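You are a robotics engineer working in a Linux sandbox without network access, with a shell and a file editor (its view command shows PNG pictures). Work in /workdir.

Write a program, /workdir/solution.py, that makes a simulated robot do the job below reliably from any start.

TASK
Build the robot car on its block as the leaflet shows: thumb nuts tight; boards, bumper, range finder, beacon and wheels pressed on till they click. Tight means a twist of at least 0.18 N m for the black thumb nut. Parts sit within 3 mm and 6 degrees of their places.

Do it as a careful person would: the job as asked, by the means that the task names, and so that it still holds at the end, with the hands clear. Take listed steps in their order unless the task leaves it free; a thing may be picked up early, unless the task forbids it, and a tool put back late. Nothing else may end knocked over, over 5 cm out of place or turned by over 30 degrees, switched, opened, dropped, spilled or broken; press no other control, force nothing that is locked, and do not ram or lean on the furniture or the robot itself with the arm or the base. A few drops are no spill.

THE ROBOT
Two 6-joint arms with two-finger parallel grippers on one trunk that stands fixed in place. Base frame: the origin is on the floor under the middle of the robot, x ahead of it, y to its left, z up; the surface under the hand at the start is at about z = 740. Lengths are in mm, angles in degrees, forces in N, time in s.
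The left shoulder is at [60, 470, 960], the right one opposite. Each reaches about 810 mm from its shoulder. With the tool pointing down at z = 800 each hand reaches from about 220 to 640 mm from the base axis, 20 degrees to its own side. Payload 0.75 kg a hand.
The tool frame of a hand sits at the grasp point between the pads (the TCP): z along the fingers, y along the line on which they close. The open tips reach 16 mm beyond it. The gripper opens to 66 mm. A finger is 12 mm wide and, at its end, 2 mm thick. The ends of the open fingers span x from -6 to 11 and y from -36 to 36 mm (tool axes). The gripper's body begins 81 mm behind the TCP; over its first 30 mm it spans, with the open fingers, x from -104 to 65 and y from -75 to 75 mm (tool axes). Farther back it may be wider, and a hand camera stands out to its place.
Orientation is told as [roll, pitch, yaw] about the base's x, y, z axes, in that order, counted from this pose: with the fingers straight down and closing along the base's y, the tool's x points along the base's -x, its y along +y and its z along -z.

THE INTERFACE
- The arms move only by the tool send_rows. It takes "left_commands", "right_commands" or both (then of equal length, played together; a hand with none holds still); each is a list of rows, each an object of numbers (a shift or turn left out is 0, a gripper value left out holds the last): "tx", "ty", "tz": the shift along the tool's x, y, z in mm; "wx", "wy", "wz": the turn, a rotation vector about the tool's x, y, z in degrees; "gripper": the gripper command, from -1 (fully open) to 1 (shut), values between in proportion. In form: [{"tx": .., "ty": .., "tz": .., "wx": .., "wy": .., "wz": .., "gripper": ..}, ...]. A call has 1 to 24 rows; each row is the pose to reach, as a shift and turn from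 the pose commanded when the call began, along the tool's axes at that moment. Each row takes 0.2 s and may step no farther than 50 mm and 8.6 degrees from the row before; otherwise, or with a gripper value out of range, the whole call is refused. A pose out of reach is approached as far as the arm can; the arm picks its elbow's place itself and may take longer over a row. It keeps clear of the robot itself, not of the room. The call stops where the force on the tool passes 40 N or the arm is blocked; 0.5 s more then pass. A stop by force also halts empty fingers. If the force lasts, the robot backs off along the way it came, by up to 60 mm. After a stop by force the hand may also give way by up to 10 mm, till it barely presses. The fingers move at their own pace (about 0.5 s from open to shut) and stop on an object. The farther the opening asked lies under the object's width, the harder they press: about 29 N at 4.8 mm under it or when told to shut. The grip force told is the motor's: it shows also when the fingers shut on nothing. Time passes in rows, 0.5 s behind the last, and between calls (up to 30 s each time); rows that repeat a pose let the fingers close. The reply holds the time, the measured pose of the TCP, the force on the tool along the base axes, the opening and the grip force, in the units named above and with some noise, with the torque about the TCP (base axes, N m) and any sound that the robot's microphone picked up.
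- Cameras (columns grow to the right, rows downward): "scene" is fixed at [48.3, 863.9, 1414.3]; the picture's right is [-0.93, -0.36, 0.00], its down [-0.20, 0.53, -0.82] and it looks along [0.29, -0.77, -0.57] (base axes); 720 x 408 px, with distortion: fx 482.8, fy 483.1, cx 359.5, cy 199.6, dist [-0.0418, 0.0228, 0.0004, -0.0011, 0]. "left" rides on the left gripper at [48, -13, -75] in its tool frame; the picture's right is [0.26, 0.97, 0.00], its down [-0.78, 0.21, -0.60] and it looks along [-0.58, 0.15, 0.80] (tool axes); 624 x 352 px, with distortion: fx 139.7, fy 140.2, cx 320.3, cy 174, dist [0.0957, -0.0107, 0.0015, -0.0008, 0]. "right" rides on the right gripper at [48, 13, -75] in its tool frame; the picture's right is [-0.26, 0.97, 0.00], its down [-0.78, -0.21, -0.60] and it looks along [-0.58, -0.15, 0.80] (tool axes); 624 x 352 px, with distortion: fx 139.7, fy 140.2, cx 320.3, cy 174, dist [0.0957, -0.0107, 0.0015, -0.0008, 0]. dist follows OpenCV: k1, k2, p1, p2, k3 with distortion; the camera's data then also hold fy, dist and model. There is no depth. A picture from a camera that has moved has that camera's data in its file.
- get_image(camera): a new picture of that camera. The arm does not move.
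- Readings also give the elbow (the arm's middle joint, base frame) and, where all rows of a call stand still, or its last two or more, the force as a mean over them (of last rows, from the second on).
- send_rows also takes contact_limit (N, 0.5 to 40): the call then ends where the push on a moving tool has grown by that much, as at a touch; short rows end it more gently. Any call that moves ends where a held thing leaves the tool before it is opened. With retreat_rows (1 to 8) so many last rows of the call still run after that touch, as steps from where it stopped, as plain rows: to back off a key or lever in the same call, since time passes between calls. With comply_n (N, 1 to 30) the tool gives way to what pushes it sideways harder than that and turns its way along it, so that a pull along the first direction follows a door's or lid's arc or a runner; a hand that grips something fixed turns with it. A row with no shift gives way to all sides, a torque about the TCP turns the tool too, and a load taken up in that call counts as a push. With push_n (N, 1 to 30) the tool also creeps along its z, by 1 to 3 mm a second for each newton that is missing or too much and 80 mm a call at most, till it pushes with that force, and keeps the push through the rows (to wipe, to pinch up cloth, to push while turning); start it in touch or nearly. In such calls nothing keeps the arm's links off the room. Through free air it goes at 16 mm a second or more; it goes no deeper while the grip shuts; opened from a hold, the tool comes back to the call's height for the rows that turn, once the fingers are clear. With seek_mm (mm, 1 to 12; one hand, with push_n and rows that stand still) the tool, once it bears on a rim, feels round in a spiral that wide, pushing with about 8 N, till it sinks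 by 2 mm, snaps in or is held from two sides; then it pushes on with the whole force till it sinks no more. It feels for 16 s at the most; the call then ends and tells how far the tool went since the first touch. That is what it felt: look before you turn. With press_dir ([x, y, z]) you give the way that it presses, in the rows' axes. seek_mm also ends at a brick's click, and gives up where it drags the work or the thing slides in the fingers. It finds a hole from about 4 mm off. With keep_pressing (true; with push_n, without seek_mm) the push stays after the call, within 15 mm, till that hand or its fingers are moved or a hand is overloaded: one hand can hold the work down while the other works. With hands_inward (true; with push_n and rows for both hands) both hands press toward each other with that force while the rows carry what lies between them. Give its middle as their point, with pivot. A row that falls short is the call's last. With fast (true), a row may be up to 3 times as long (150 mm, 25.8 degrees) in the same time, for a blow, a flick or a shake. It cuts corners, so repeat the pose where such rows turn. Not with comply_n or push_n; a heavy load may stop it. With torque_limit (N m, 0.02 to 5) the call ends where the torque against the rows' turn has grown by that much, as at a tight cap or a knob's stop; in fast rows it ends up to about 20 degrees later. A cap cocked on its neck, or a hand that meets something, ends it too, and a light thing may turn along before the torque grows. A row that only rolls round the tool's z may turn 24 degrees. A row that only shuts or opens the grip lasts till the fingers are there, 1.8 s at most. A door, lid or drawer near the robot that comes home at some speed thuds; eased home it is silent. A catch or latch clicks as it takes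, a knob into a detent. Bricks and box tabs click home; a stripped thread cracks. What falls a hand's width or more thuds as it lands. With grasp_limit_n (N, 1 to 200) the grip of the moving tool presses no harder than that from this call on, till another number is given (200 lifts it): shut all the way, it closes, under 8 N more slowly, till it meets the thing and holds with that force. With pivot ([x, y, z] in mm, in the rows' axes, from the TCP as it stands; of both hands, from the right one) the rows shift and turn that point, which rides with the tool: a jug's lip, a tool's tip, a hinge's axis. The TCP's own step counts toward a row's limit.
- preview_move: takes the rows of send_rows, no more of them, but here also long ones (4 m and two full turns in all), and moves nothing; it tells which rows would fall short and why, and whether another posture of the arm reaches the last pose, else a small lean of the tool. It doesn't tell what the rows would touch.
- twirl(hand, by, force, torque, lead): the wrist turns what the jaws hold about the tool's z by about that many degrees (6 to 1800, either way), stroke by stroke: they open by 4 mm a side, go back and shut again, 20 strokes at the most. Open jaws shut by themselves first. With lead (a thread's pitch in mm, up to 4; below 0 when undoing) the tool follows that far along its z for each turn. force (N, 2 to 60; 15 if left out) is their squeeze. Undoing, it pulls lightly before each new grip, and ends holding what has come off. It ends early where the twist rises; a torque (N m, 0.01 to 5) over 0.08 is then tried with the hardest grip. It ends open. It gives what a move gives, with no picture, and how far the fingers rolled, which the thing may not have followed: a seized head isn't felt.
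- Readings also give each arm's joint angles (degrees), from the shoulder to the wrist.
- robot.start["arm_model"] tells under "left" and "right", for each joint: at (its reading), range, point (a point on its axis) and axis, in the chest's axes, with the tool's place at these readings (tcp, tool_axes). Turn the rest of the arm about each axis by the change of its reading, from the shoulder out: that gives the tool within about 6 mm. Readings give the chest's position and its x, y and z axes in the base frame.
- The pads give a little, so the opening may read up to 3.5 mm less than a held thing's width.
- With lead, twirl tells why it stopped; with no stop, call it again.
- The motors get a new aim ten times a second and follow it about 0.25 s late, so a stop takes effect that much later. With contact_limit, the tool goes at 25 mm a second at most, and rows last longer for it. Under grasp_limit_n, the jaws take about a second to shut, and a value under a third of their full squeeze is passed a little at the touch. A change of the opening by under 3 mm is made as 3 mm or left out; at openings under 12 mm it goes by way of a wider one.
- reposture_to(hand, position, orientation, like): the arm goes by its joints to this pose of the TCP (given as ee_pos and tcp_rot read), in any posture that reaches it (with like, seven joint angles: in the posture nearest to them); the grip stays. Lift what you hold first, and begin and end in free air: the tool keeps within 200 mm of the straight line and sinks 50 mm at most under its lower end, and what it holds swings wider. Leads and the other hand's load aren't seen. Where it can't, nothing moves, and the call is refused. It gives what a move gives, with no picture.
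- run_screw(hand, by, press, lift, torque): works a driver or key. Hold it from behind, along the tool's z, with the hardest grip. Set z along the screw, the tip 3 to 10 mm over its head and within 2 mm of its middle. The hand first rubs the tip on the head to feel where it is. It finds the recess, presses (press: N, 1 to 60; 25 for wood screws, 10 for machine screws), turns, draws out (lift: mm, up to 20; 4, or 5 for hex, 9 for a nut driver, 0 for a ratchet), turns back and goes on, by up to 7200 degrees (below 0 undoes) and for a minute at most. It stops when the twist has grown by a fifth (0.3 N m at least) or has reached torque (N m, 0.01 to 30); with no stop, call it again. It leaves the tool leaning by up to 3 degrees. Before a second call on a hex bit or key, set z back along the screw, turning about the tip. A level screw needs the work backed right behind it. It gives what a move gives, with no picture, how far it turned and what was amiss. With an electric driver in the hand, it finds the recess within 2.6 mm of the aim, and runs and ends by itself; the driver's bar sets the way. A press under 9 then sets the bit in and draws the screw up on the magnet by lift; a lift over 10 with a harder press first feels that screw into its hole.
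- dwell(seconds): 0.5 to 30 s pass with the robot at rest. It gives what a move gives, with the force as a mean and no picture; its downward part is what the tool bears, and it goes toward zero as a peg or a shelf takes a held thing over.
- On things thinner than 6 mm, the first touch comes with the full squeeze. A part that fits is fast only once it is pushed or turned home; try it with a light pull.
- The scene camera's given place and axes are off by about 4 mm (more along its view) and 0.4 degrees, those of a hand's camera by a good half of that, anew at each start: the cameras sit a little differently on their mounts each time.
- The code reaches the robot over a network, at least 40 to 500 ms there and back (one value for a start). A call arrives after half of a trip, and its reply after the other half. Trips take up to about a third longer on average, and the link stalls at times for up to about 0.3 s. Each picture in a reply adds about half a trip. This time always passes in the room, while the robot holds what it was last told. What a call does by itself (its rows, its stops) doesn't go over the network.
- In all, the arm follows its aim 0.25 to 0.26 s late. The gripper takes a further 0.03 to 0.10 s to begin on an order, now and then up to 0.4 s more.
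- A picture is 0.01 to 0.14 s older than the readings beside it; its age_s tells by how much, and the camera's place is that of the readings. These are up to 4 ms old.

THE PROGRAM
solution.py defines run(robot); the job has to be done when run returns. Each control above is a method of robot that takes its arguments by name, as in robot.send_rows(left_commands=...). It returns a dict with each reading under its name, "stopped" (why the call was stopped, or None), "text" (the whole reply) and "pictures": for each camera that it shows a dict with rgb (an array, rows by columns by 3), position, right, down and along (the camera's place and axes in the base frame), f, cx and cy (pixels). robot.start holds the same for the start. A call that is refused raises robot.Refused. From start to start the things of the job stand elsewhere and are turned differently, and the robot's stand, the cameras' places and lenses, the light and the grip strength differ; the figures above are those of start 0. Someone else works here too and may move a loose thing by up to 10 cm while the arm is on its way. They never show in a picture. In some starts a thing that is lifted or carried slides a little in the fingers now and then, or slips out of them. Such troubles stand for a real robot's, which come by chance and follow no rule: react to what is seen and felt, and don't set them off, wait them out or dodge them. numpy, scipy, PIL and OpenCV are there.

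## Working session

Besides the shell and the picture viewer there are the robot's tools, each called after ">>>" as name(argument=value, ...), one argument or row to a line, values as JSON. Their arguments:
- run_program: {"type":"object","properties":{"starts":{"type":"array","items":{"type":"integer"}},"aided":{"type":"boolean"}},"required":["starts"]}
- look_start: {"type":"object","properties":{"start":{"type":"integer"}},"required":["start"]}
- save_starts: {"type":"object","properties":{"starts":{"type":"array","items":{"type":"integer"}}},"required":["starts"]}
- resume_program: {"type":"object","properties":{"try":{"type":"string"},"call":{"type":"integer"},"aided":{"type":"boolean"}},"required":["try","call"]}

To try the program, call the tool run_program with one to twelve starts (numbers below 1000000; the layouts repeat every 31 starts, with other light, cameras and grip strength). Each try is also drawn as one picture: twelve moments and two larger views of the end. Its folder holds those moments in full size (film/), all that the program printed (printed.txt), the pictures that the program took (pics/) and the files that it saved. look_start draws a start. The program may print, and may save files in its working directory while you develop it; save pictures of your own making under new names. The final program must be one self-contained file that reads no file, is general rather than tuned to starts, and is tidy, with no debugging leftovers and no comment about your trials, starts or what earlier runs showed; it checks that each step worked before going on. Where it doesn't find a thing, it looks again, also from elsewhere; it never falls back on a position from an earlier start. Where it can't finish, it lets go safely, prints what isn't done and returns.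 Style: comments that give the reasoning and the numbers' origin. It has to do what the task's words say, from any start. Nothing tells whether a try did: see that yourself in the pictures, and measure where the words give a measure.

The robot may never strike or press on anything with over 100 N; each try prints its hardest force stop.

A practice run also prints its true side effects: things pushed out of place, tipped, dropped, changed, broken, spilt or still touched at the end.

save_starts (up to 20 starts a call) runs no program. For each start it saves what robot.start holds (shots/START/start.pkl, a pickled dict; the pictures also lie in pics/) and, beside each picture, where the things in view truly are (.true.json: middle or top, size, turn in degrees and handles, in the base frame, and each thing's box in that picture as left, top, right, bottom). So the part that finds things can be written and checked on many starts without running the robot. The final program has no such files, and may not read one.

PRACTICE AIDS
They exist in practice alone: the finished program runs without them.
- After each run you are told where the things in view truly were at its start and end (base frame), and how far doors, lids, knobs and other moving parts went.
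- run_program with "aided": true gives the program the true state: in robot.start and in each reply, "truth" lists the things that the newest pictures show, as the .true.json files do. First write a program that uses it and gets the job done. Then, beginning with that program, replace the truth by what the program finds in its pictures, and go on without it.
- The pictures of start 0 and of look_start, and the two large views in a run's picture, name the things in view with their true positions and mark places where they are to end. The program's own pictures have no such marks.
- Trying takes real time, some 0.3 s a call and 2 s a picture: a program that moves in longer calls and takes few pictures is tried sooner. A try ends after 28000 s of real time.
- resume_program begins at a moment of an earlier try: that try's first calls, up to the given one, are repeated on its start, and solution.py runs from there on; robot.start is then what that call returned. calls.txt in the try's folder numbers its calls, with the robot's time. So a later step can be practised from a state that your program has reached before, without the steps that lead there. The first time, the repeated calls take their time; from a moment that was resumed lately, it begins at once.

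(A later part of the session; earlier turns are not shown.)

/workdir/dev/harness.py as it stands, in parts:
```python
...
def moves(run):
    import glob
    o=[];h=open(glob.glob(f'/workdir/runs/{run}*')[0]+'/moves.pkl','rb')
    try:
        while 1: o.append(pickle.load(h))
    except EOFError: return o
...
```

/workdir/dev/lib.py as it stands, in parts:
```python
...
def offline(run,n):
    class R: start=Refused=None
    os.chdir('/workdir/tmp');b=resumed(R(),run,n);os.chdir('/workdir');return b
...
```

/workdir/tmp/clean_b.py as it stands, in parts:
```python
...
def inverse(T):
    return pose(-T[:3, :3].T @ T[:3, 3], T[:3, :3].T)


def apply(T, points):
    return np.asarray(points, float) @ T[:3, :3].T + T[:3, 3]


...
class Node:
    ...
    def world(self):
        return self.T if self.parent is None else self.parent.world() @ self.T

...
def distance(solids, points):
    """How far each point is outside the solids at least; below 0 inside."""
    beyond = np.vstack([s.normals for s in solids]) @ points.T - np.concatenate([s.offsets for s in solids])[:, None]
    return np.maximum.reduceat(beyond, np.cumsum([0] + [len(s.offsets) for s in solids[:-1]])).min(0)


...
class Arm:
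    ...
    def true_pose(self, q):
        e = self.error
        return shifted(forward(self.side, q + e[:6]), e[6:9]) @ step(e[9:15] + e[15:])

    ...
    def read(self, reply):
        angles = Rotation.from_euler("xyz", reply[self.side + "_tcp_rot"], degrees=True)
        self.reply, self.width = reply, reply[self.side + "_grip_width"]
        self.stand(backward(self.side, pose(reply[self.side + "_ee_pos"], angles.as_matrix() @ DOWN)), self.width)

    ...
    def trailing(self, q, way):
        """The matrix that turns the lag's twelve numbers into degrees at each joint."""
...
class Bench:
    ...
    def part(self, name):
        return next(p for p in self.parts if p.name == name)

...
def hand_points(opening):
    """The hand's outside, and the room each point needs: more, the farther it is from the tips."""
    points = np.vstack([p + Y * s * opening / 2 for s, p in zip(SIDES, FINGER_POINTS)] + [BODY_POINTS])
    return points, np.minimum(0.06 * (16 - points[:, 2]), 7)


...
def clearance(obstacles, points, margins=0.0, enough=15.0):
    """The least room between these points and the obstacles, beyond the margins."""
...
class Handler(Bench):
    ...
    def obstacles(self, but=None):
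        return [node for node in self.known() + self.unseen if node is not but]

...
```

View /workdir/tmp/a.png

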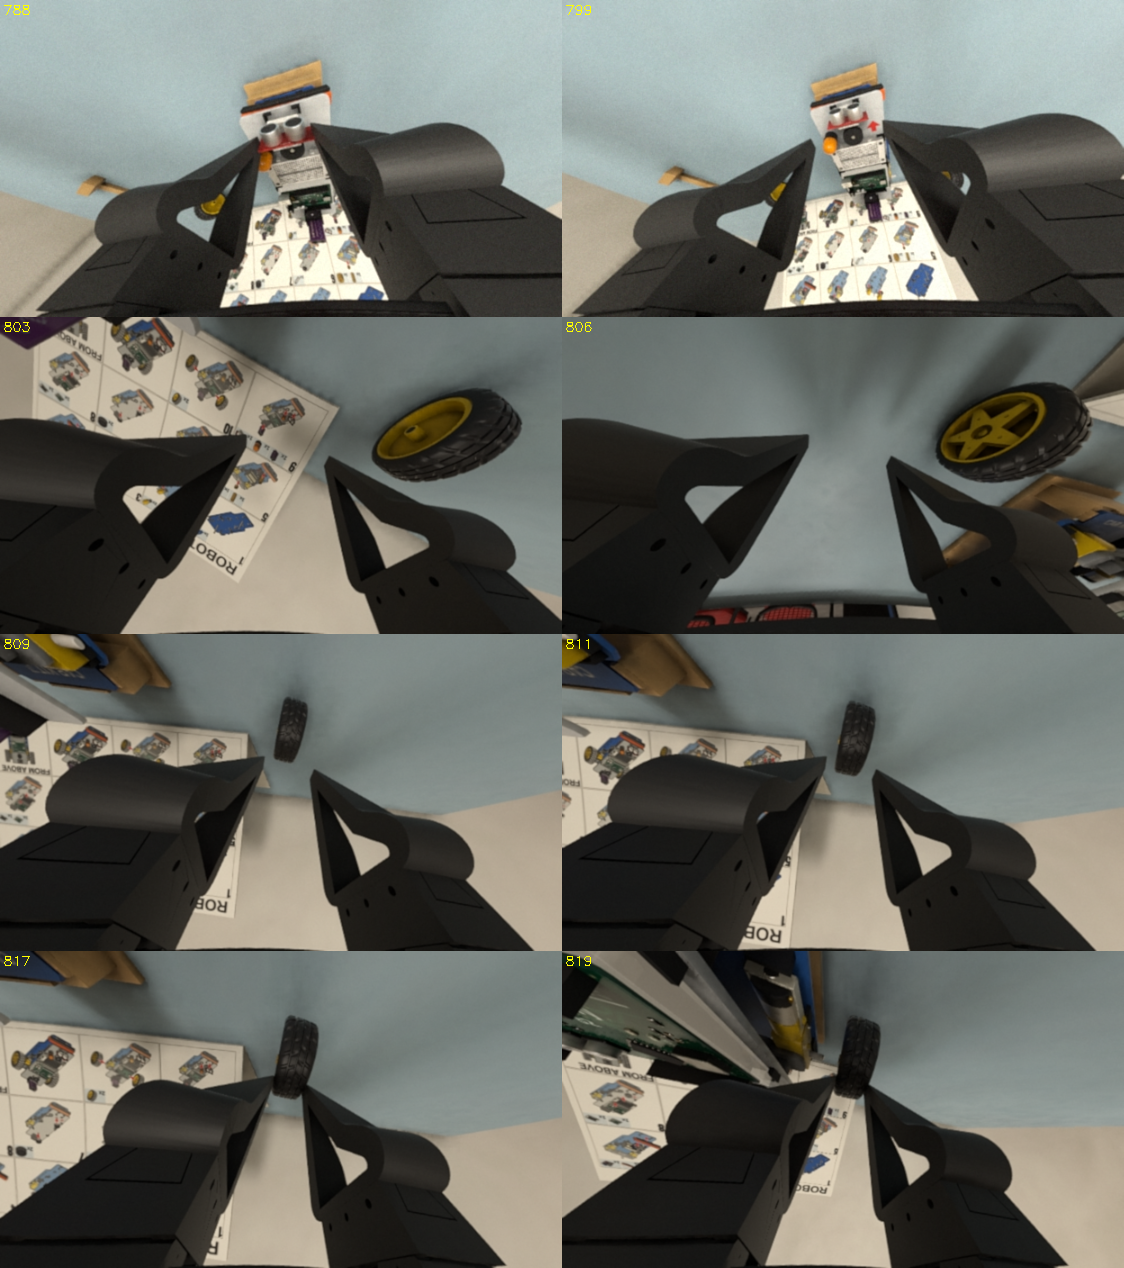

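```bash
cd /workdir && awk '/^#### 800 /{f=1} /^#### 810 /{f=0} f' runs/069_start65/log.txt | grep -v -E "^(chest|right_|left_(ee|tcp|grip|wrist)|time)" | cut -c1-220 | head -50; cat src/h_plan.py; sed -n 1,229p src/g_bench.py | grep -n -A32 "def viewpoints"
```

```text
#### 800 send_rows {'right_commands': 20} 
 time: 1956.0
left_contact_force: [1.7, -0.2, -0.2]
left_joint angles: [-1.6, -27.0, 0.0, 127.8, 2.9, 76.7, -4.4]
left_elbow: [-23.0, 467.8, 1253.9]
right joints allow a turn about the tool's z of: [170.0, -170.0]
stops so far: 1, the hardest at 40 N
#### 801 send_rows {'left_commands': 24} 
 time: 1962.0
left_contact_force: [-15.2, 12.5, 1.6]
left_joint angles: [35.2, 57.2, 0.0, 46.7, -7.0, 28.4, 40.1]
left_elbow: [292.0, 306.2, 1072.1]
left joints allow a turn about the tool's z of: [210.0, -130.0]
stops so far: 1, the hardest at 40 N
#### 802 send_rows {'left_commands': 2} 
 time: 1963.3
left_contact_force: [-17.6, 12.5, 2.3]
left_joint angles: [35.2, 58.9, 0.0, 45.4, -6.6, 28.5, 39.9]
left_elbow: [295.1, 304.1, 1063.9]
left joints allow a turn about the tool's z of: [210.0, -130.0]
stops so far: 1, the hardest at 40 N
#### 803 get_image {'camera': 'left'} 
 taken
#### 804 send_rows {'left_commands': 24} 
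 time: 1970.0
left_contact_force: [22.2, -10.3, -3.0]
left_joint angles: [24.4, 51.2, 0.0, 49.3, 1.4, 59.5, -117.1]
left_elbow: [306.9, 358.1, 1101.9]
left joints allow a turn about the tool's z of: [50.0, -290.0]
stops so far: 1, the hardest at 40 N
#### 805 send_rows {'left_commands': 10} 
 time: 1972.9
left_contact_force: [-17.5, 6.7, 3.6]
left_joint angles: [21.4, 58.9, 0.0, 45.6, 3.5, 67.7, -160.6]
left_elbow: [328.1, 364.9, 1064.0]
left joints allow a turn about the tool's z of: [10.0, -330.0]
stops so far: 1, the hardest at 40 N
#### 806 get_image {'camera': 'left'} 
 taken
#### 807 send_rows {'left_commands': 24} 
 time: 1981.5
left_contact_force: [20.6, -11.6, -4.0]
left_joint angles: [30.4, 49.0, 0.0, 57.7, -8.3, 45.8, -0.1]
left_elbow: [289.0, 336.0, 1112.1]
left joints allow a turn about the tool's z of: [170.0, -170.0]
stops so far: 1, the hardest at 40 N
#### 808 send_rows {'left_commands': 5} 
 time: 1983.4
left_contact_force: [14.3, -9.8, -3.6]
left_joint angles: [31.6, 47.9, 0.0, 59.2, -10.2, 42.4, 22.4]


# ----------------------------------------------------------------------------------------------
# Planning: which hand takes a part how, and where it is set down if one grip can't do it all.
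# ----------------------------------------------------------------------------------------------

def finger_points(s):
    """Points on a finger: rings round the wedge, close together at its tip, and some on the rest."""
    wedge, *rest = finger_model(s)
    tip, waist = wedge.corners[[0, 1, 3, 2]], wedge.corners[[4, 5, 7, 6]]
    rings = [tip + (waist - tip) * share for share in (0, 0.05, 0.1, 0.17, 0.25, 0.35, 0.47, 0.6, 0.8, 1)]
    return np.vstack([ring + (np.roll(ring, 1, 0) - ring) * share for ring in rings for share in (0, 1 / 3, 2 / 3)]
                     + [surface(rest, 60)[0]] + [solid.corners for solid in rest])


# The rail, the hand camera, the housing opposite it and the wrist, within the span that the task tells.
BODY = [box((-25, 25), (-75, 75), (-111, -81), DARK), box((25, 66), (-30, 30), (-111, -70), DARK),
        box((-104, -25), (-35, 35), (-135, -90), DARK), box((-35, 35), (-35, 35), (-240, -111), DARK)]
FINGER_POINTS = [finger_points(s) for s in SIDES]
BODY_POINTS = np.vstack([surface(BODY, 200)[0]] + [solid.corners for solid in BODY])
STEEPEST = 62.0         # degrees from upright; beyond it the rail meets the table
RELEASE = 5.0           # mm that the jaws open to let go
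LIFT, HOVER = 22.0, 14.0    # mm that a part is lifted off the table, and held over its entry
NUT_PLAY = 6.0          # mm that the jaws open to go back round a nut
LEG_RISK = 3.0          # each grip and set-down is a risk of its own, as much as a very awkward posture
STANDOFF = 45.0         # mm from which the hand looks at a thing and comes in


def hand_points(opening):
    """The hand's outside, and the room each point needs: more, the farther it is from the tips."""
    points = np.vstack([p + Y * s * opening / 2 for s, p in zip(SIDES, FINGER_POINTS)] + [BODY_POINTS])
    return points, np.minimum(0.06 * (16 - points[:, 2]), 7)


OUTLINE, OUTLINE_MARGINS = (points[ConvexHull(hand_points(30)[0]).vertices] for points in hand_points(30))


def clearance(obstacles, points, margins=0.0, enough=15.0):
    """The least room between these points and the obstacles, beyond the margins."""
    margins, least = np.broadcast_to(margins, len(points)), enough
    for node in obstacles:
        p = apply(inverse(node.world()), points)
        near = np.maximum(node.low - p, p - node.high).max(1) - margins < least
        if near.any():
            least = min(least, (distance(node.solids, p[near]) - margins[near]).min())
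    return least


def backed(T, by):
    return T @ flat(0, 0, -by)


def strain(arm, tools, rise, at_limit=np.inf):
    """How awkward it is for an arm to take these poses and to rise from them; inf if it can't. Near the
    stretched arm a millimetre takes degrees of the shoulder, which has the most friction. at_limit is the
    price of using up the room that is left for corrections, which adds a centimetre to the reach."""
    raised = tools.copy()
    raised[..., 2, 3] += rise
    q = arm.joints(np.array([tools, raised]))
    lean = np.degrees(np.arccos(np.clip(-tools[..., 2, 2], -1, 1)))
    room, slack = (np.minimum(q - low, high - q).min((0, -1)) for low, high in ((LOWEST, HIGHEST), LIMITS))
    cost = ((lean / 45) ** 2 + (q[0, ..., 5] / 250) ** 2 + 5 / (np.abs(room) + 1)
            + 4 * np.exp((LOWEST[2] - q[..., 2].min(0)) / 12))
    return np.where((lean < STEEPEST) & (slack > 0.3), cost + np.where(room > 1.2, 0, at_limit - 5 * slack), np.inf)


class Leg:
    """One hand carries a part, held by a grip, from one pose to another; the last leg ends in its seat."""

    def __init__(self, part, arm, grip, start, end, last, cost):
        self.part, self.arm, self.grip = part, arm, grip
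        self.start, self.end, self.last, self.cost = start, end, last, cost


def efforts(arms, tools, rise, at_limit=np.inf):
    """The strain of these poses for one arm, then for the other; inf where the hand meets the table."""
    cost = np.full((len(arms), len(tools)), np.inf)
    possible = np.nonzero(tools[:, 2, 2] < 0)[0]
    lowest = (tools[possible, 2, :3] @ OUTLINE.T - OUTLINE_MARGINS).min(1) + tools[possible, 2, 3]
    possible = possible[lowest > TABLE_TOP]
    cost[:, possible] = [strain(arm, tools[possible], rise, at_limit) for arm in arms]
    return cost.ravel()


def sweep(grip, seated):
    """The points that the hand passes on its way in or out, in the part's frame, and the room they need."""
    points, margins = hand_points(min(grip.opening, grip.width + RELEASE) if seated else grip.opening)
    tools = [backed(grip.shut if seated else grip.T, by) for by in (0, 20, STANDOFF)]
    return np.vstack([apply(tool, points) for tool in tools]), np.tile(margins, len(tools))


def grazing(part, grip, seated):
    """The cost of the hand's lack of room at the part itself."""
    room = clearance([part], apply(part.world(), sweep(grip, seated)[0]), 0.0, 4.0)
    return max(1.5 - room, 0) if room > 0.3 else np.inf


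def crowding(part, T, grip, seated, obstacles):
    """The cost of the hand's lack of room among other things, at a pose of the part."""
    swept, margins = sweep(grip, seated)
    aside = part.out * (1, 1, 0) * RELEASE * seated              # a wheel clicks before it is quite home
    room = clearance(obstacles, apply(T, swept) + aside, margins, 4.0)
    return 0.25 * (4 - room) if room > 0.3 else np.inf


def cheapest(arms, part, grips, stops, goals, obstacles):
    """The first leg of the cheapest chain of up to four from where the part is, by way of stops, to
    one of the goals; with no goals, to any stop.

    cost holds a row for each pose of the part and a column for each hand and grip. Room for the
    hand is dear to work out, so it is only added where the cheapest chain passes.
    """
    starts = part.twins(part.world())
    poses = np.array(starts + stops + goals)
    kind = np.repeat([0, 1, 2], [len(starts), len(stops), len(goals)])
    meets, holds = np.array([grip.T for grip in grips]), np.array([grip.shut for grip in grips])
    cost = np.array([efforts(arms, T @ meets, LIFT, at_limit=40) for T in starts]
                    + [efforts(arms, T @ meets, LIFT) for T in stops]
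                    + [efforts(arms, T @ holds, part.entry + HOVER) for T in goals])
    cost += np.tile([grip.cost for grip in grips], len(arms))
    turned_over = poses[:, 2, :3] @ poses[0, 2, :3] < 0.99
    cost[np.ix_(turned_over, np.tile([grip.rough for grip in grips], len(arms)))] = np.inf
    cost[np.ix_(kind == 2, np.tile([grip.fetch for grip in grips], len(arms)))] = np.inf
    columns = np.nonzero(np.isfinite(cost).sum(0) > 1)[0]
    cost, checked = cost[:, columns], set()
    while len(columns):
        total, trail, best = np.where(kind == 0, 0.0, np.inf), [], (np.inf, 0, 0)
        for depth in range(4 if stops and goals else 1):
            rows = np.nonzero(total + LEG_RISK < best[0])[0]
            if not len(rows):
                break
            taken = total[rows, None] + cost[rows]
            left = taken.min(0) + cost + LEG_RISK
            trail.append((rows[taken.argmin(0)], left.argmin(1)))
            total = left.min(1)
            finished = np.where(kind == kind[-1], total, np.inf)
            best = min(best, (finished.min(), depth, finished.argmin()))
            total[kind != 1] = np.inf
        if not np.isfinite(best[0]) or kind[-1] == 0:
            break
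        chain, end = [], best[2]
        for came_from, held_by in trail[best[1]::-1]:
            chain.append((came_from[held_by[end]], held_by[end], end))
            end = chain[-1][0]
        fresh = {(row, column) for a, column, b in chain for row in (a, b)} - checked
        for row, column in fresh or [chain[-1][:2]]:
            arm, grip = arms[columns[column] // len(grips)], grips[columns[column] % len(grips)]
            if not fresh:
                return Leg(part, arm, grip, poses[row], poses[chain[-1][2]], kind[chain[-1][2]] == 2, best[0])
            seated = kind[row] == 2
            if (grip, seated) not in checked:
                cost[np.ix_((kind == 2) == seated, columns % len(grips) == columns[column] % len(grips))] += (
                    grazing(part, grip, seated))
            cost[row, column] += crowding(part, poses[row], grip, seated, obstacles)
            checked.add((grip, seated))
            if arm.over_platform(arm.joints(poses[row] @ grip.T), np.vstack([OUTLINE, OUTLINE - Z * STANDOFF])) < 3:
                cost[row, column] = np.inf
        checked |= fresh
    return None


def askew(part):
    """The level grips, turned about the vertical: with them the tool can lean toward a far part that
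    lies across its way."""
    up, grips = part.world()[2, :3], []
    for grip, yaw in itertools.product(part.grips, (15, -15, 30, -30, 45, -45)):
        width = (grip.width + 10 * np.sin(np.radians(abs(yaw)))) / np.cos(np.radians(yaw))      # a tip is 10 wide
        if abs(grip.T[:3, 1] @ up) < 0.05 and grip.T[:3, 2] @ up < -0.4 and width < FULLY_OPEN - 3:
            pinch = pose(apply(grip.T, PINCH))
            grips.append(Grip(pinch @ pose(R=turn(up * yaw)) @ inverse(pinch) @ grip.T, width, 12,
                              grip.cost + 3 + abs(yaw) / 10, rough=True))
    return grips


def free_poses(part, rests, obstacles):
    """Poses on the table with room round the part and its grip near both arms: for each of these
    rests and each yaw the best three."""
    free = np.uint8(relief(obstacles) == 0)
    free[:TABLE_AREA[0][0] - MAP_CORNER[0]] = 0
    room = cv2.distanceTransform(free, cv2.DIST_L2, 3)
    places, poses = lattice((230, 470), (-210, 210), 10), []
    for R in rests:
        for yaw in range(0, 360, 15):
            T = part.resting(turn(Z * yaw) @ R)
            T = shifted(T, -apply(T @ part.grips[0].T, PINCH) * (1, 1, 0))
            least = room[on_map(places[:, None] + apply(T, np.vstack([part.skin[0], part.corners[::3]])))].min(1)
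            far = np.linalg.norm(places - (310, 0, 0), axis=1)      # there both hands can stand upright
            worth = np.where(least > 8, np.minimum(least, 40) - 0.15 * far, -np.inf)
            for _ in range(3):
                if np.isfinite(worth.max()):
                    poses.append(shifted(T, places[worth.argmax()]))
                    worth[np.linalg.norm(places - places[worth.argmax()], axis=1) < 50] = -np.inf
    return poses


def plan(arms, part, goals, obstacles):
    """The next leg of a part's way to one of the goals, or None."""
    leg = cheapest(arms, part, part.grips, [], goals, obstacles) if goals else None
    if leg is not None and leg.cost < 3 * LEG_RISK + 0.5:        # two legs cost that much at best
        return leg
    # It is set down as it lies now, or upright; only if that doesn't do, on any face.
    now = part.nearest_rest()[0]
    for choice in ([now] + [np.eye(3)] * int(now[2, 2] < 0.7 and part.axis[2]), [now] + part.rests):
        if leg := cheapest(arms, part, part.grips + askew(part), free_poses(part, choice, obstacles), goals, obstacles):
            break
    return leg


def stroke(arms, nut, seat, obstacles):
    """The hand, the grip and the yaws with which a nut on its stud can be turned farthest at a time.

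    A hand that has to lean to reach the nut swings round it on a cone.
    """
    yaws, best = np.arange(0, -720, -4), (0, None)
    turns = np.array([seat @ flat(0, 0, 0, yaw) for yaw in yaws])
    points, margins = hand_points(nut.grips[0].width + NUT_PLAY)
    from_above = [grip for grip in nut.grips if grip.T[2, 2] < -0.5 and grip.T[1, 1] > 0 and not grip.fetch]
    for grip in sorted(from_above, key=lambda g: g.T[2, 2]):
        tools = turns @ grip.T
        for arm in arms:
            good = strain(arm, tools, nut.thread + 6) < 3.2
            if min(good.sum() * 2, 300) <= best[0]:
                continue
            room = [ok and clearance(obstacles, apply(T, points), margins, 1.0) >= 1
                    for ok, T in zip(good[:90], tools)]
            good &= np.tile(room, 2)
            joined = good[1:] & good[:-1] & (np.abs(np.diff(arm.joints(tools), axis=0)).max(1) < 15)
            ends = np.nonzero(np.diff(np.r_[0, joined, 0]))[0].reshape(-1, 2)
            for first, last in ends:
                spare = max(last - first - 75, 0) // 2
                run = yaws[first + spare:last + 1 - spare]
                best = max(best, (min(run[0] - run[-1], 300), (arm, grip, run)), key=lambda b: b[0])
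    return best[1]
54:    def viewpoints(self, arm, target, away, spins, least_lean=0, beside=0):
55-        """For each spin the most upright pose, if any, from which the target shows just clear of the
56-        fingertips; it is farther away where there is no room. From beside it, the views differ more."""
57-        points = hand_points(FULLY_OPEN)[0]
58-        for spin in spins:
59-            for lean, farther in sorted(itertools.product(range(least_lean, 60, 5), (0, 30, 60)), key=sum):
60-                R = leaning(arm.side, target, lean, spin)[:3, :3]
61-                T = pose(target - R @ (35, -np.sign(arm.camera.T[1, 3]) * beside, away + farther), R)
62-                if (arm.slack(T) > 5.5 and arm.over_platform(arm.joints(T), points) > 10
63-                        and clearance(self.known(), apply(T, points)) > 12):
64-                    yield T
65-                    break
66-
67-    def adapt(self, arm, picture):
68-        """Learn a camera's colour cast from the table, and its mount and blur from the fingers."""
69-        e = Evidence(arm.view(picture), [self.table], arm.fingers)
70-        index, shows = e.pixels(apply(inverse(e.view.camera.T), lattice((300, 640), (-400, 400), 10) + Z * TABLE_TOP))
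71-        arm.balance = arm.balance * TABLE / np.median(e.view.image.reshape(-1, 3)[index[shows]], 0)
72-        view = arm.view(picture)
73-        arm.camera.expect((4, 4, 6, 0.05, 0.05, 0.05))
74-        mounts = grid(evenly(6, 2), evenly(6, 2), evenly(12, 2), [0], [0], [0])      # thrice the error that is told
75-        snap(view, arm.fingers, arm.fingers, arm.camera, mounts, 24)
76-        fit([view], arm.fingers, [arm.camera], arm.fingers, (12, 8, 5, 3))
77-
78-        def likeness(blur):
79-            view.blur = blur
80-            best = np.sort(Edges(view, arm.fingers, arm.fingers, 2).correlation.max(1))
81-            return best[-len(best) // 3:].mean()
82-
83-        arm.blur = max((0.7, 0.9, 1.2, 1.5, 1.9), key=likeness)
84-
85-    def sight_car(self, arm, view, reaches=(6, 3), guess=None):
86-        return self.pooled(arm.sight(view, self.known() + arm.fingers, [], self.car(), reaches, guess))
```

```bash
cd /workdir && cat src/e_arm.py; grep -n -A28 "def finger" src/b_models.py | head -70
```

```text
# ----------------------------------------------------------------------------------------------
# An arm. Its joints are: waist, shoulder, elbow, forearm roll, wrist pitch, tool roll.
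# ----------------------------------------------------------------------------------------------

SHOULDERS = {"left": np.array([60.0, 470.0, 960.0]), "right": np.array([60.0, -470.0, 960.0])}
UPPER_ARM, FOREARM, HAND, BEND = 305.85, 300.0, 199.7, 11.23      # from robot.start["arm_model"]
DOWN = np.diag([-1.0, 1.0, -1.0])                                 # the tool at roll, pitch, yaw 0
# Just inside the joints' ranges. The elbow also keeps off the stretched arm and the wrist pitch off
# zero, where the robot would be free to flip the posture.
LOWEST, HIGHEST = np.array([-170, -95, 24, -168, 20, -168]), np.array([170, 69.5, 170, 168, 120, 168])
LIMITS = LOWEST - 4, HIGHEST + (4, 0.7, 4, 4, 4, 4)      # for corrections and retreats, which aren't planned
JOINT_PACE = np.array([7, 4.5, 8, 12, 12, 16])      # degrees a row; faster moves trip the force stop
ROW_SHIFT, ROW_TURN, MOST_ROWS = 45.0, 7.7, 24      # 90 % of what a row may step
# By how many degrees each joint usually trails its aim, measured in free air: by its sag, and by
# its friction against the way it went. At the shoulder both grow with the arm's reach.
LAG = np.array([[0, 0.11], [-1.3, 0.91], [-0.36, 0.36], [0, 0.26], [-0.05, 0.17], [0, 0.2]])
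LAG_SPREAD = np.array([[0.02, 0.02], [0.12, 0.08], [0.08, 0.08], [0.15, 0.07], [0.12, 0.05], [0.08, 0.06]])
SCATTER = np.array([0.45, 0.45, 0.45, 0.12, 0.12, 0.12])      # of where the tool comes to rest
STIFFNESS = np.array([43, 265, 227, 10.4, 37, 10.4])          # N m per radian
FULLY_OPEN = 66.0
PLATFORM = (182, 878)       # x and z of its front edge, with the room that preview_move asks for


def links(side, q):
    """A point on each joint's axis, the axes, and the tool's pose."""
    waist = turn(Z * q[0])
    upper, fore = waist @ turn(Y * (q[1] + BEND)), waist @ turn(Y * (q[1] + q[2]))
    rolled = fore @ turn(Z * q[3])
    R = rolled @ turn(Y * q[4]) @ turn(Z * q[5])
    shoulder = SHOULDERS[side]
    elbow = shoulder + UPPER_ARM * upper[:, 2]
    wrist = elbow + FOREARM * fore[:, 2]
    return (np.array([shoulder, shoulder, elbow, wrist, wrist, wrist]),
            np.array([Z, waist[:, 1], waist[:, 1], fore[:, 2], rolled[:, 1], R[:, 2]]),
            pose(wrist + HAND * R[:, 2], R))


def forward(side, q):
    return links(side, q)[2]


def backward(side, T, straightest=BEND):
    """The joint angles of a tool pose, or of an array of them, with the elbow up. If the elbow would
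    have to be straighter than this, the tool falls short."""
    x, y, z = np.moveaxis(T[..., :3, 3] - HAND * T[..., :3, 2] - SHOULDERS[side], -1, 0)
    cosine = (x * x + y * y + z * z - UPPER_ARM ** 2 - FOREARM ** 2) / (2 * UPPER_ARM * FOREARM)
    elbow = np.arccos(np.clip(cosine, -1, np.cos(np.radians(straightest - BEND))))
    upper = np.arctan2(np.hypot(x, y), z) - np.arctan2(FOREARM * np.sin(elbow), UPPER_ARM + FOREARM * np.cos(elbow))
    waist = np.arctan2(y, x)
    cw, sw, cp, sp = np.cos(waist), np.sin(waist), np.cos(upper + elbow), np.sin(upper + elbow)
    forearm = (cw * cp, sw * cp, -sp), (-sw, cw, 0 * cw), (cw * sp, sw * sp, cp)
    under, beside, along = (np.stack(axis, -1) for axis in forearm)
    tool = np.einsum("...i,...ij->j...", along, T[..., :3, :3])
    roll = np.arctan2((beside * T[..., :3, 2]).sum(-1), (under * T[..., :3, 2]).sum(-1))
    q = np.stack([waist, upper, elbow, roll, np.arccos(np.clip(tool[2], -1, 1)), np.arctan2(tool[1], -tool[0])], -1)
    return np.degrees(q) + (0, -BEND, BEND, 0, 0, 0)


def twists(side, q):
    """The six-step of the tool per degree of each joint, as columns."""
    points, axes, T = links(side, q)
    return np.r_[(np.radians(np.cross(axes, T[:3, 3] - points)) @ T[:3, :3]).T, (axes @ T[:3, :3]).T]


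def leaning(side, position, lean=0.0, spin=0.0):
    """A tool pose whose fingers point down and, by lean, away from the shoulder."""
    away = heading(np.array(position) - SHOULDERS[side])
    return pose(position, turn(Z * away) @ turn(Y * -lean) @ DOWN @ turn(Z * spin))


def camera_pose(picture):
    u, _, v = np.linalg.svd(np.array([picture["right"], picture["down"], picture["along"]], float).T)
    return pose(picture["position"], u @ v)


class Failed(Exception):
    """A step didn't work, for the reason given."""


class Arm:
    """Moves the true tool, not the one that the motors tell of.

    A Kalman filter learns the difference from every picture. Its state is: an offset of each
    joint, a shift of the base, a fixed step at the tool (the camera's mount) and a step that only
    holds near the present posture. A second filter learns each joint's sag and friction, so that
    a move can be aimed beyond its goal by just what the joint will stay behind.
    """

    LOCAL = np.array([0.4, 0.4, 0.4, 0.1, 0.1, 0.1])      # what joint offsets leave unexplained
    UNKNOWN = np.r_[[4, 2, 2, 2, 2, 2], [30, 30, 6], [1, 1, 1, 0.3, 0.3, 0.3], LOCAL]

    def __init__(self, robot, side):
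        self.robot, self.side = robot, side
        self.forget()
        self.lag, self.lag_covariance = LAG.ravel().copy(), np.diag(LAG_SPREAD.ravel() ** 2)
        self.tool = Node("tool", np.eye(4))
        self.fingers = [Node("finger", np.eye(4), finger_model(s), self.tool) for s in SIDES]
        self.q, self.balance, self.blur, self.clicks = None, np.ones(3), 1.1, 0
        self.read(robot.start)
        self.aim, self.held = self.q.copy(), None
        self.told_mount = inverse(forward(side, self.q)) @ camera_pose(robot.start["pictures"][side])
        self.camera = Node("camera", self.told_mount, parent=self.tool)

    # What the readings mean.

    def forget(self):
        self.error, self.covariance = np.zeros(21), np.diag(self.UNKNOWN ** 2)

    def true_pose(self, q):
        e = self.error
        return shifted(forward(self.side, q + e[:6]), e[6:9]) @ step(e[9:15] + e[15:])

    def joints(self, T):
        """The readings at which the true tool has the pose T."""
        e = self.error
        return backward(self.side, pose(-e[6:9]) @ T @ inverse(step(e[9:15] + e[15:])), LIMITS[0][2] + e[2]) - e[:6]

    def slack(self, T):
        """By how many degrees the joints keep off their limits at this pose."""
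        q = self.joints(T)
        return np.minimum(q - LIMITS[0], LIMITS[1] - q).min()

    def over_platform(self, q, points):
        """How far these points of the tool keep from the arms' platform, as the robot reckons it."""
        return (apply(forward(self.side, q), points)[:, ::2] - PLATFORM).max(1).min()

    def call(self, control, **arguments):
        try:
            reply = getattr(self.robot, control)(**arguments)
        except self.robot.Refused as refusal:
            raise Failed(f"{control} was refused ({refusal})") from refusal
        self.clicks += any(line.startswith("heard") and "snap" in line for line in reply["text"].splitlines())
        return reply

    def read(self, reply):
        angles = Rotation.from_euler("xyz", reply[self.side + "_tcp_rot"], degrees=True)
        self.reply, self.width = reply, reply[self.side + "_grip_width"]
        self.stand(backward(self.side, pose(reply[self.side + "_ee_pos"], angles.as_matrix() @ DOWN)), self.width)

    def stand(self, q, width):
        """Put the nodes where they are at these readings. The local error fades over 40 degrees."""
        if self.q is not None:
            kept = np.r_[np.ones(15), np.full(6, np.exp(-norm(q - self.q) / 40))]
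            self.error *= kept
            self.covariance = self.covariance * np.outer(kept, kept) + np.diag((1 - kept ** 2) * self.UNKNOWN ** 2)
        self.q, self.tool.T = q, self.true_pose(q)
        for s, finger in zip(SIDES, self.fingers):
            finger.T = flat(0, s * width / 2, 0)

    def look(self):
        picture = self.call("get_image", camera=self.side)["pictures"][self.side]
        self.stand(backward(self.side, camera_pose(picture) @ inverse(self.told_mount)), self.width)
        return picture

    def view(self, picture=None):
        return View(picture or self.look(), self.camera, self.balance, self.blur)

    def sight(self, view, nodes, free, wanted, reaches=(6, 3), guess=None):
        """Fit a picture with the tool free too, and learn from where the tool turns out to be."""
        before = self.true_pose(self.q)
        J = np.c_[twists(self.side, self.q + self.error[:6]), np.r_[before[:3, :3].T, np.zeros((3, 3))],
                  np.eye(6), np.eye(6)]
        S = J @ self.covariance @ J.T
        self.tool.expected, self.tool.covariance = before, S
        self.tool.T = before if guess is None else guess
        agreement = fit([view], nodes, [self.tool] + free, wanted, reaches)
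        gain = self.covariance @ J.T @ np.linalg.inv(S)
        self.covariance = self.covariance - gain @ (S - self.tool.covariance) @ gain.T
        for _ in range(3):
            self.error = self.error + gain @ step_of(inverse(self.true_pose(self.q)) @ self.tool.T)
        return agreement

    # Moving.

    def balanced(self):
        """The aim at which the arm just carries itself where it is."""
        return self.q + self.trailing(self.q, np.zeros(6)) @ self.lag

    def relax(self):
        """Stop pushing, without moving: the joints' friction holds the arm on either side of this aim."""
        self.send([self.balanced()] * 2)

    def anchor(self, tries=3):
        """Make the commanded pose known again: rows count from it, and no reading tells it.
        Right beside the robot's own body that is refused; then the hand moves off it first."""
        self.aim = self.balanced()
        T = forward(self.side, self.aim)
        angles = Rotation.from_matrix(T[:3, :3] @ DOWN).as_euler("xyz", degrees=True)
        try:
            self.read(self.call("reposture_to", hand=self.side, position=T[:3, 3].tolist(), orientation=angles.tolist(),
                                like=list(map(float, self.reply[self.side + "_joint angles"]))))
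        except Failed:
            if tries == 1:
                raise
            away = dict(zip(("tx", "ty", "tz"), ((8, 0, 12) @ T[:3, :3]).tolist()))
            self.read(self.call("send_rows", **{self.side + "_commands": [away, away]}))
            self.anchor(tries - 1)

    def rows(self, a, b):
        """How many rows the tool needs between two sets of joint angles."""
        six = step_of(inverse(forward(self.side, a)) @ forward(self.side, b))
        return max(norm(six[:3]) / ROW_SHIFT, norm(six[3:]) / ROW_TURN)

    def halves(self, a, b):
        """The aims that lead from a to b, with each step halved till it is 96 % of a row at most."""
        return [b] if self.rows(a, b) < 1.07 else self.halves(a, (a + b) / 2) + self.halves((a + b) / 2, b)

    def send(self, aims, width=None, **options):
        """Send joint aims as rows. Returns why the robot stopped, or None."""
        aims = [q for a, b in zip([self.aim, *aims], aims) for q in self.halves(a, b)]
        for first in range(0, len(aims), MOST_ROWS):
            part, origin = aims[first:first + MOST_ROWS], inverse(forward(self.side, self.aim))
            rows = [dict(zip(("tx", "ty", "tz", "wx", "wy", "wz"), step_of(origin @ forward(self.side, q)).tolist()))
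                    for q in part]
            if width is not None:
                for row in rows:
                    row["gripper"] = float(np.clip(1 - 2 * width / FULLY_OPEN, -1, 1))
            self.read(self.call("send_rows", **{self.side + "_commands": rows}, **options))
            self.aim = np.array(part[-1])
            if stopped := self.reply["stopped"] or ("out of reach" if "out of reach" in self.reply["text"] else None):
                self.anchor()
                return stopped
        return None

    def follow(self, path, pace=1.0, width=None, free=True, **options):
        """Run through a list of joint readings, easing in and out. In free air, learn from the end."""
        path = np.vstack([path[0], np.clip(path[1:], *LIMITS)])
        rows = [max(self.rows(a, b), *np.abs(b - a) / JOINT_PACE, 1e-6) for a, b in zip(path, path[1:])]
        times = np.r_[0, np.cumsum(rows)] / (0.9 * pace)
        count = int(np.ceil(times[-1] + min(2.5, 1.5 * times[-1])))
        speed = np.minimum(3, np.minimum(np.arange(1, count + 1), np.arange(count, 0, -1)))
        at = np.cumsum(speed) / speed.sum() * times[-1]
        aims, last, way = [] if width is None else [self.aim], self.q, np.zeros(6)      # the jaws move first
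        ahead = self.aim - self.q
        for q in np.array([np.interp(at, times, joint) for joint in path.T]).T:
            moves = np.abs(q - last) > 0.04
            way = np.where(moves, np.sign(q - last), way)
            ahead = np.where(moves, self.trailing(q, way) @ self.lag, ahead)
            last = np.where(moves, q, last)
            aims.append(np.minimum(last + ahead, HIGHEST + (6, 0.3, 6, 6, 5, 6)))
        travel = norm((path[-1] - path[0])[:5])
        self.lag_covariance += np.diag((LAG_SPREAD * (1, 0.4)).ravel() ** 2) * (0.01 + travel / 100)
        stopped = self.send(aims + aims[-1:], width, **options)
        if free and not stopped:
            self.learn_lag(way)
        return stopped

    def learn_lag(self, way):
        """Each joint that has moved now trails its aim by its sag and half its dead band."""
        moved = np.nonzero(way)[0]
        H = self.trailing(self.q, way)[moved]
        to_joints = np.linalg.inv(twists(self.side, self.q))[moved] * SCATTER
        S = H @ self.lag_covariance @ H.T + to_joints @ to_joints.T + np.eye(len(moved)) * 0.06 ** 2
        gain = self.lag_covariance @ H.T @ np.linalg.inv(S)
        surprise = (self.aim - self.q)[moved] - H @ self.lag
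        if surprise @ np.linalg.solve(S, surprise) < 25:          # else something was touched
            self.lag += gain @ surprise
            self.lag_covariance -= gain @ H @ self.lag_covariance

    def trailing(self, q, way):
        """The matrix that turns the lag's twelve numbers into degrees at each joint."""
        points, _, T = links(self.side, q)
        masses = np.array([points[2], points[3], T[:3, 3] - 130 * T[:3, 2]]) - points[0]
        lever = (masses @ turn(Z * q[0])[:, 0]) @ (0.6, 0.55, 1.0) / 1000      # 1 near the full reach
        rows = np.c_[np.ones(6), way]
        rows[1] *= lever, 0.17 + 0.83 * lever
        return block_diag(*rows)

    def motions(self, q, point):
        """The shift of a point of the room that rides with the tool, and the turn, per degree of each joint."""
        points, axes, _ = links(self.side, q + self.error[:6])
        return np.r_[np.radians(np.cross(axes, point - self.error[6:9] - points)).T, axes.T]

    def bearing(self, q, point, force):
        """How far beyond q the joints have to aim for the tool to push with a force at a point."""
        return np.degrees(np.degrees(self.motions(q, point)[:3].T @ force / 1000) / STIFFNESS)

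    def arc(self, goal, start=None):
        """The path on which all joints turn evenly."""
        return np.linspace(self.q if start is None else self.joints(start), self.joints(goal), 16)

    def line(self, goal, start=None):
        """The path on which the tool goes straight."""
        start = self.true_pose(self.q) if start is None else start
        six = step_of(inverse(start) @ goal)
        return np.array([self.joints(start @ step(six * share)) for share in np.linspace(0, 1, 12)])

    def miss(self, goal, point=(0, 0, 0)):
        """How far a point of the tool is from where it would be at the goal, in the room's axes."""
        return apply(goal, point) - apply(self.tool.T, point)

    def settle(self, goal, tolerance=(0.3, 0.3, 0.6), point=(0, 0, 0), tries=6, free=True):
        for _ in range(tries):
            if norm(self.miss(goal, point) / tolerance) < 1 and norm(turn_of(inverse(goal) @ self.tool.T)) < 0.7:
                return True
            if self.follow(self.line(goal), 0.4, free=free):
                return False
        return norm(self.miss(goal, point) / tolerance) < 1

    def grip(self, width, **options):
        return self.send([self.aim], width, **options)
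216:def finger_model(s):
217-    """In the tool's axes, from the inner face of its tip; s is its side. The wedge comes first."""
218-    tip, waist, root, grey = 16, P(-32.4), P(-55.2), (62, 62, 62)
219-    back, front, thick = P(-2.5), P(7.8), P(0.6)
220-    back_waist, front_waist, inner_waist, outer_waist = P(-20), P(17.1), P(4.9), P(23.5)
221-    back_root, inner_root, outer_root = P(-28), P(7.2), P(26.9)
222-    at_waist = [(x, s * y, waist) for x in (back_waist, front_waist) for y in (inner_waist, outer_waist)]
223-    knuckle = circle((P(16.7), P(-49.4)), P(9.6), 12)
224-    return [Solid([(x, s * y, tip) for x in (back, front) for y in (0, thick)] + at_waist, grey),
225-            Solid(at_waist + [(x, s * y, root) for x in (back_root, 15) for y in (inner_root, outer_root)], grey),
226-            prism(knuckle, (s * inner_root, s * outer_root), grey, 1),
227-            box((P(-19.5), P(18)), (s * P(7.7), s * P(27.2)), (-82, root), grey)]
```

```bash
cd /workdir && cat > tmp/q2.py <<'E'
exec(open('/workdir/dev/lib.py').read())
b=offline('069_start65',799)
a=b.arms[0];assert a.side=='left'
c=b.part('controller board');print(c.low,c.high,c.world()[:3,3])
pts=hand_points(66)[0]
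for m in moves('069_start65'):
    if m['side']=='left' and 800<m['n']<821:
        rows=[]
        for q in m['aims']:
            q=q-a.trailing(q,np.zeros(6))@a.lag
            T=a.true_pose(q);P_=apply(T,pts)
            r=[(clearance([o],P_,0.,60.),o.name) for o in b.obstacles()]
            rc=clearance([c],P_,0.,60.)
            k=distance(c.solids,apply(inverse(c.world()),P_)).argmin()
            rows.append((round(rc),min(r)[1][:5],round(min(r)[0]),tuple(pts[k].round().astype(int).tolist())))
        print(m['n'],[r for r in rows if r[0]<40])
E
python tmp/q2.py; grep -n "heard" runs/069_start65/log.txt | tail -8 | cut -c1-200;  awk '/^####/{n=$2} /^heard/{print n, $0}' runs/069_start65/log.txt | tail -12 | cut -c1-160
```

```text
3735:heard: snap
11604:heard: snap
11627:heard: pop
11998:heard: snap
13145:heard: snap
14180:heard: snap
16181:heard: snap
16714:heard: snap
188 heard: snap
234 heard: snap
642 heard: snap
643 heard: pop
666 heard: snap
733 heard: snap
794 heard: snap
918 heard: snap
952 heard: snapTraceback (most recent call last):
  File "/workdir/tmp/q2.py", line 3, in <module>
    a=b.arms[0];assert a.side=='left'
                       ^^^^^^^^^^^^^^
AssertionError
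```

```bash
cd /workdir && for f in runs/0[4-6]*/log.txt; do awk -v f=$f '/^####/{n=$2} /^heard/{ if ($0 ~ /pop/) print f, n, $0}' $f; done | cut -c1-120; cat runs/0[4-6]*/log.txt | grep "^heard" | sort | uniq -c | sort -rn | head; awk '/^#### 641 /{f=1} /^#### 647 /{f=0} f' runs/069_start65/log.txt | grep -v -E "^(chest|left|time|right_elbow|right joints|stops)" | cut -c1-220;  sed -i 's/a=b.arms\[0\];assert a.side==.left./a=[x for x in b.arms if x.side=="left"][0]/' tmp/q2.py; python tmp/q2.py
```

```text
runs/045_start5/log.txt 661 heard: pop
runs/047_start7/log.txt 655 heard: pop
runs/047_start8/log.txt 554 heard: pop
runs/048_start5/log.txt 595 heard: pop
runs/056_start35/log.txt 665 heard: pop
runs/061_start16/log.txt 661 heard: pop
runs/061_start17/log.txt 625 heard: pop
runs/061_start18/log.txt 851 heard: pop
runs/062_start22/log.txt 971 heard: pop
runs/068_start47/log.txt 645 heard: pop
runs/068_start48/log.txt 682 heard: pop
runs/068_start49/log.txt 728 heard: pop
runs/069_start65/log.txt 643 heard: pop
    490 heard: snap
     13 heard: pop
      9 heard: thud
#### 641 send_rows {'right_commands': 7} 
 time: 1628.3
right_ee_pos: [541.4, -75.6, 844.3]
right_tcp_rot: [-3.5, 41.7, -92.6]
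right_contact_force: [2.1, 1.2, 4.9]
right_wrist_torque: [-0.06, 0.15, 0.23]
right_grip_width: 59.0
right_grip_force: 33.4
right_joint angles: [28.2, 51.8, 0.0, 58.9, 45.4, 57.8, 98.3]
#### 642 send_rows {'right_commands': 7} 
 time: 1630.6
right_ee_pos: [540.6, -76.1, 843.1]
right_tcp_rot: [-1.9, 39.4, -91.4]
right_contact_force: [5.6, 6.5, 14.9]
right_wrist_torque: [0.49, 1.05, 0.07]
right_grip_width: 59.0
right_grip_force: 33.3
right_joint angles: [28.9, 51.4, 0.0, 58.9, 42.2, 57.3, 99.9]
heard: snap
#### 643 send_rows {'right_commands': 2} 
 time: 1631.9
right_ee_pos: [540.9, -75.9, 843.8]
right_tcp_rot: [-2.0, 39.6, -91.7]
right_contact_force: [16.3, 8.6, 0.2]
right_wrist_torque: [-0.05, 0.24, 0.18]
right_grip_width: 59.0
right_grip_force: 33.2
right_joint angles: [28.8, 51.2, 0.0, 59.0, 42.4, 57.1, 99.9]
heard: pop
#### 644 send_rows {'right_commands': 2} 
 time: 1633.2
right_ee_pos: [541.1, -75.8, 843.8]
right_tcp_rot: [-2.0, 39.7, -92.0]
right_contact_force: [18.9, 9.6, -0.7]
right_wrist_torque: [-0.12, 0.23, 0.2]
right_grip_width: 59.0
right_grip_force: 32.9
right_joint angles: [28.8, 51.2, 0.0, 59.2, 42.6, 56.9, 100.0]
#### 645 send_rows {'right_commands': 1} 
 time: 1634.9
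right_ee_pos: [541.1, -75.5, 844.2]
right_tcp_rot: [-2.0, 39.9, -91.9]
right_contact_force: [-1.3, 0.1, -0.1]
right_mean force: [-0.47, 0.17, -0.12]
right_wrist_torque: [-0.09, -0.22, -0.14]
right_grip_width: 66.0
right_grip_force: 0.1
right_joint angles: [28.8, 51.2, 0.0, 59.2, 42.8, 56.9, 99.8]
#### 646 send_rows {'right_commands': 8} 
 time: 1637.4
right_ee_pos: [542.5, -104.7, 877.1]
right_tcp_rot: [-1.8, 40.0, -91.9]
right_contact_force: [18.7, 9.4, -4.3]
right_wrist_torque: [-0.03, -0.23, -0.16]
right_grip_width: 66.0
right_grip_force: 0.1
right_joint angles: [26.0, 45.5, 0.0, 63.5, 42.5, 59.5, 98.6]
[-30.3 -40.    0. ] [30.3 38.9 20.4] [538.62 -48.62 828.11]
802 [(35, 'left ', 23, (26, -60, -52)), (35, 'left ', 23, (26, -60, -52))]
805 [(35, 'left ', 23, (26, -60, -52))]
808 []
810 []
812 []
813 []
814 []
815 []
816 []
818 [(38, 'contr', 38, (15, -52, -23)), (12, 'deck', 12, (17, -56, -32)), (0, 'contr', 0, (15, -52, -23)), (-3, 'contr', -3, (15, -52, -23)), (-3, 'contr', -3, (15, -52, -23))]
820 [(-4, 'contr', -4, (15, -52, -23)), (-4, 'contr', -4, (15, -52, -23)), (-4, 'contr', -4, (15, -52, -23)), (-4, 'contr', -4, (15, -52, -23)), (-4, 'contr', -4, (15, -52, -23)), (-4, 'contr', -4, (15, -52, -23))]
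```

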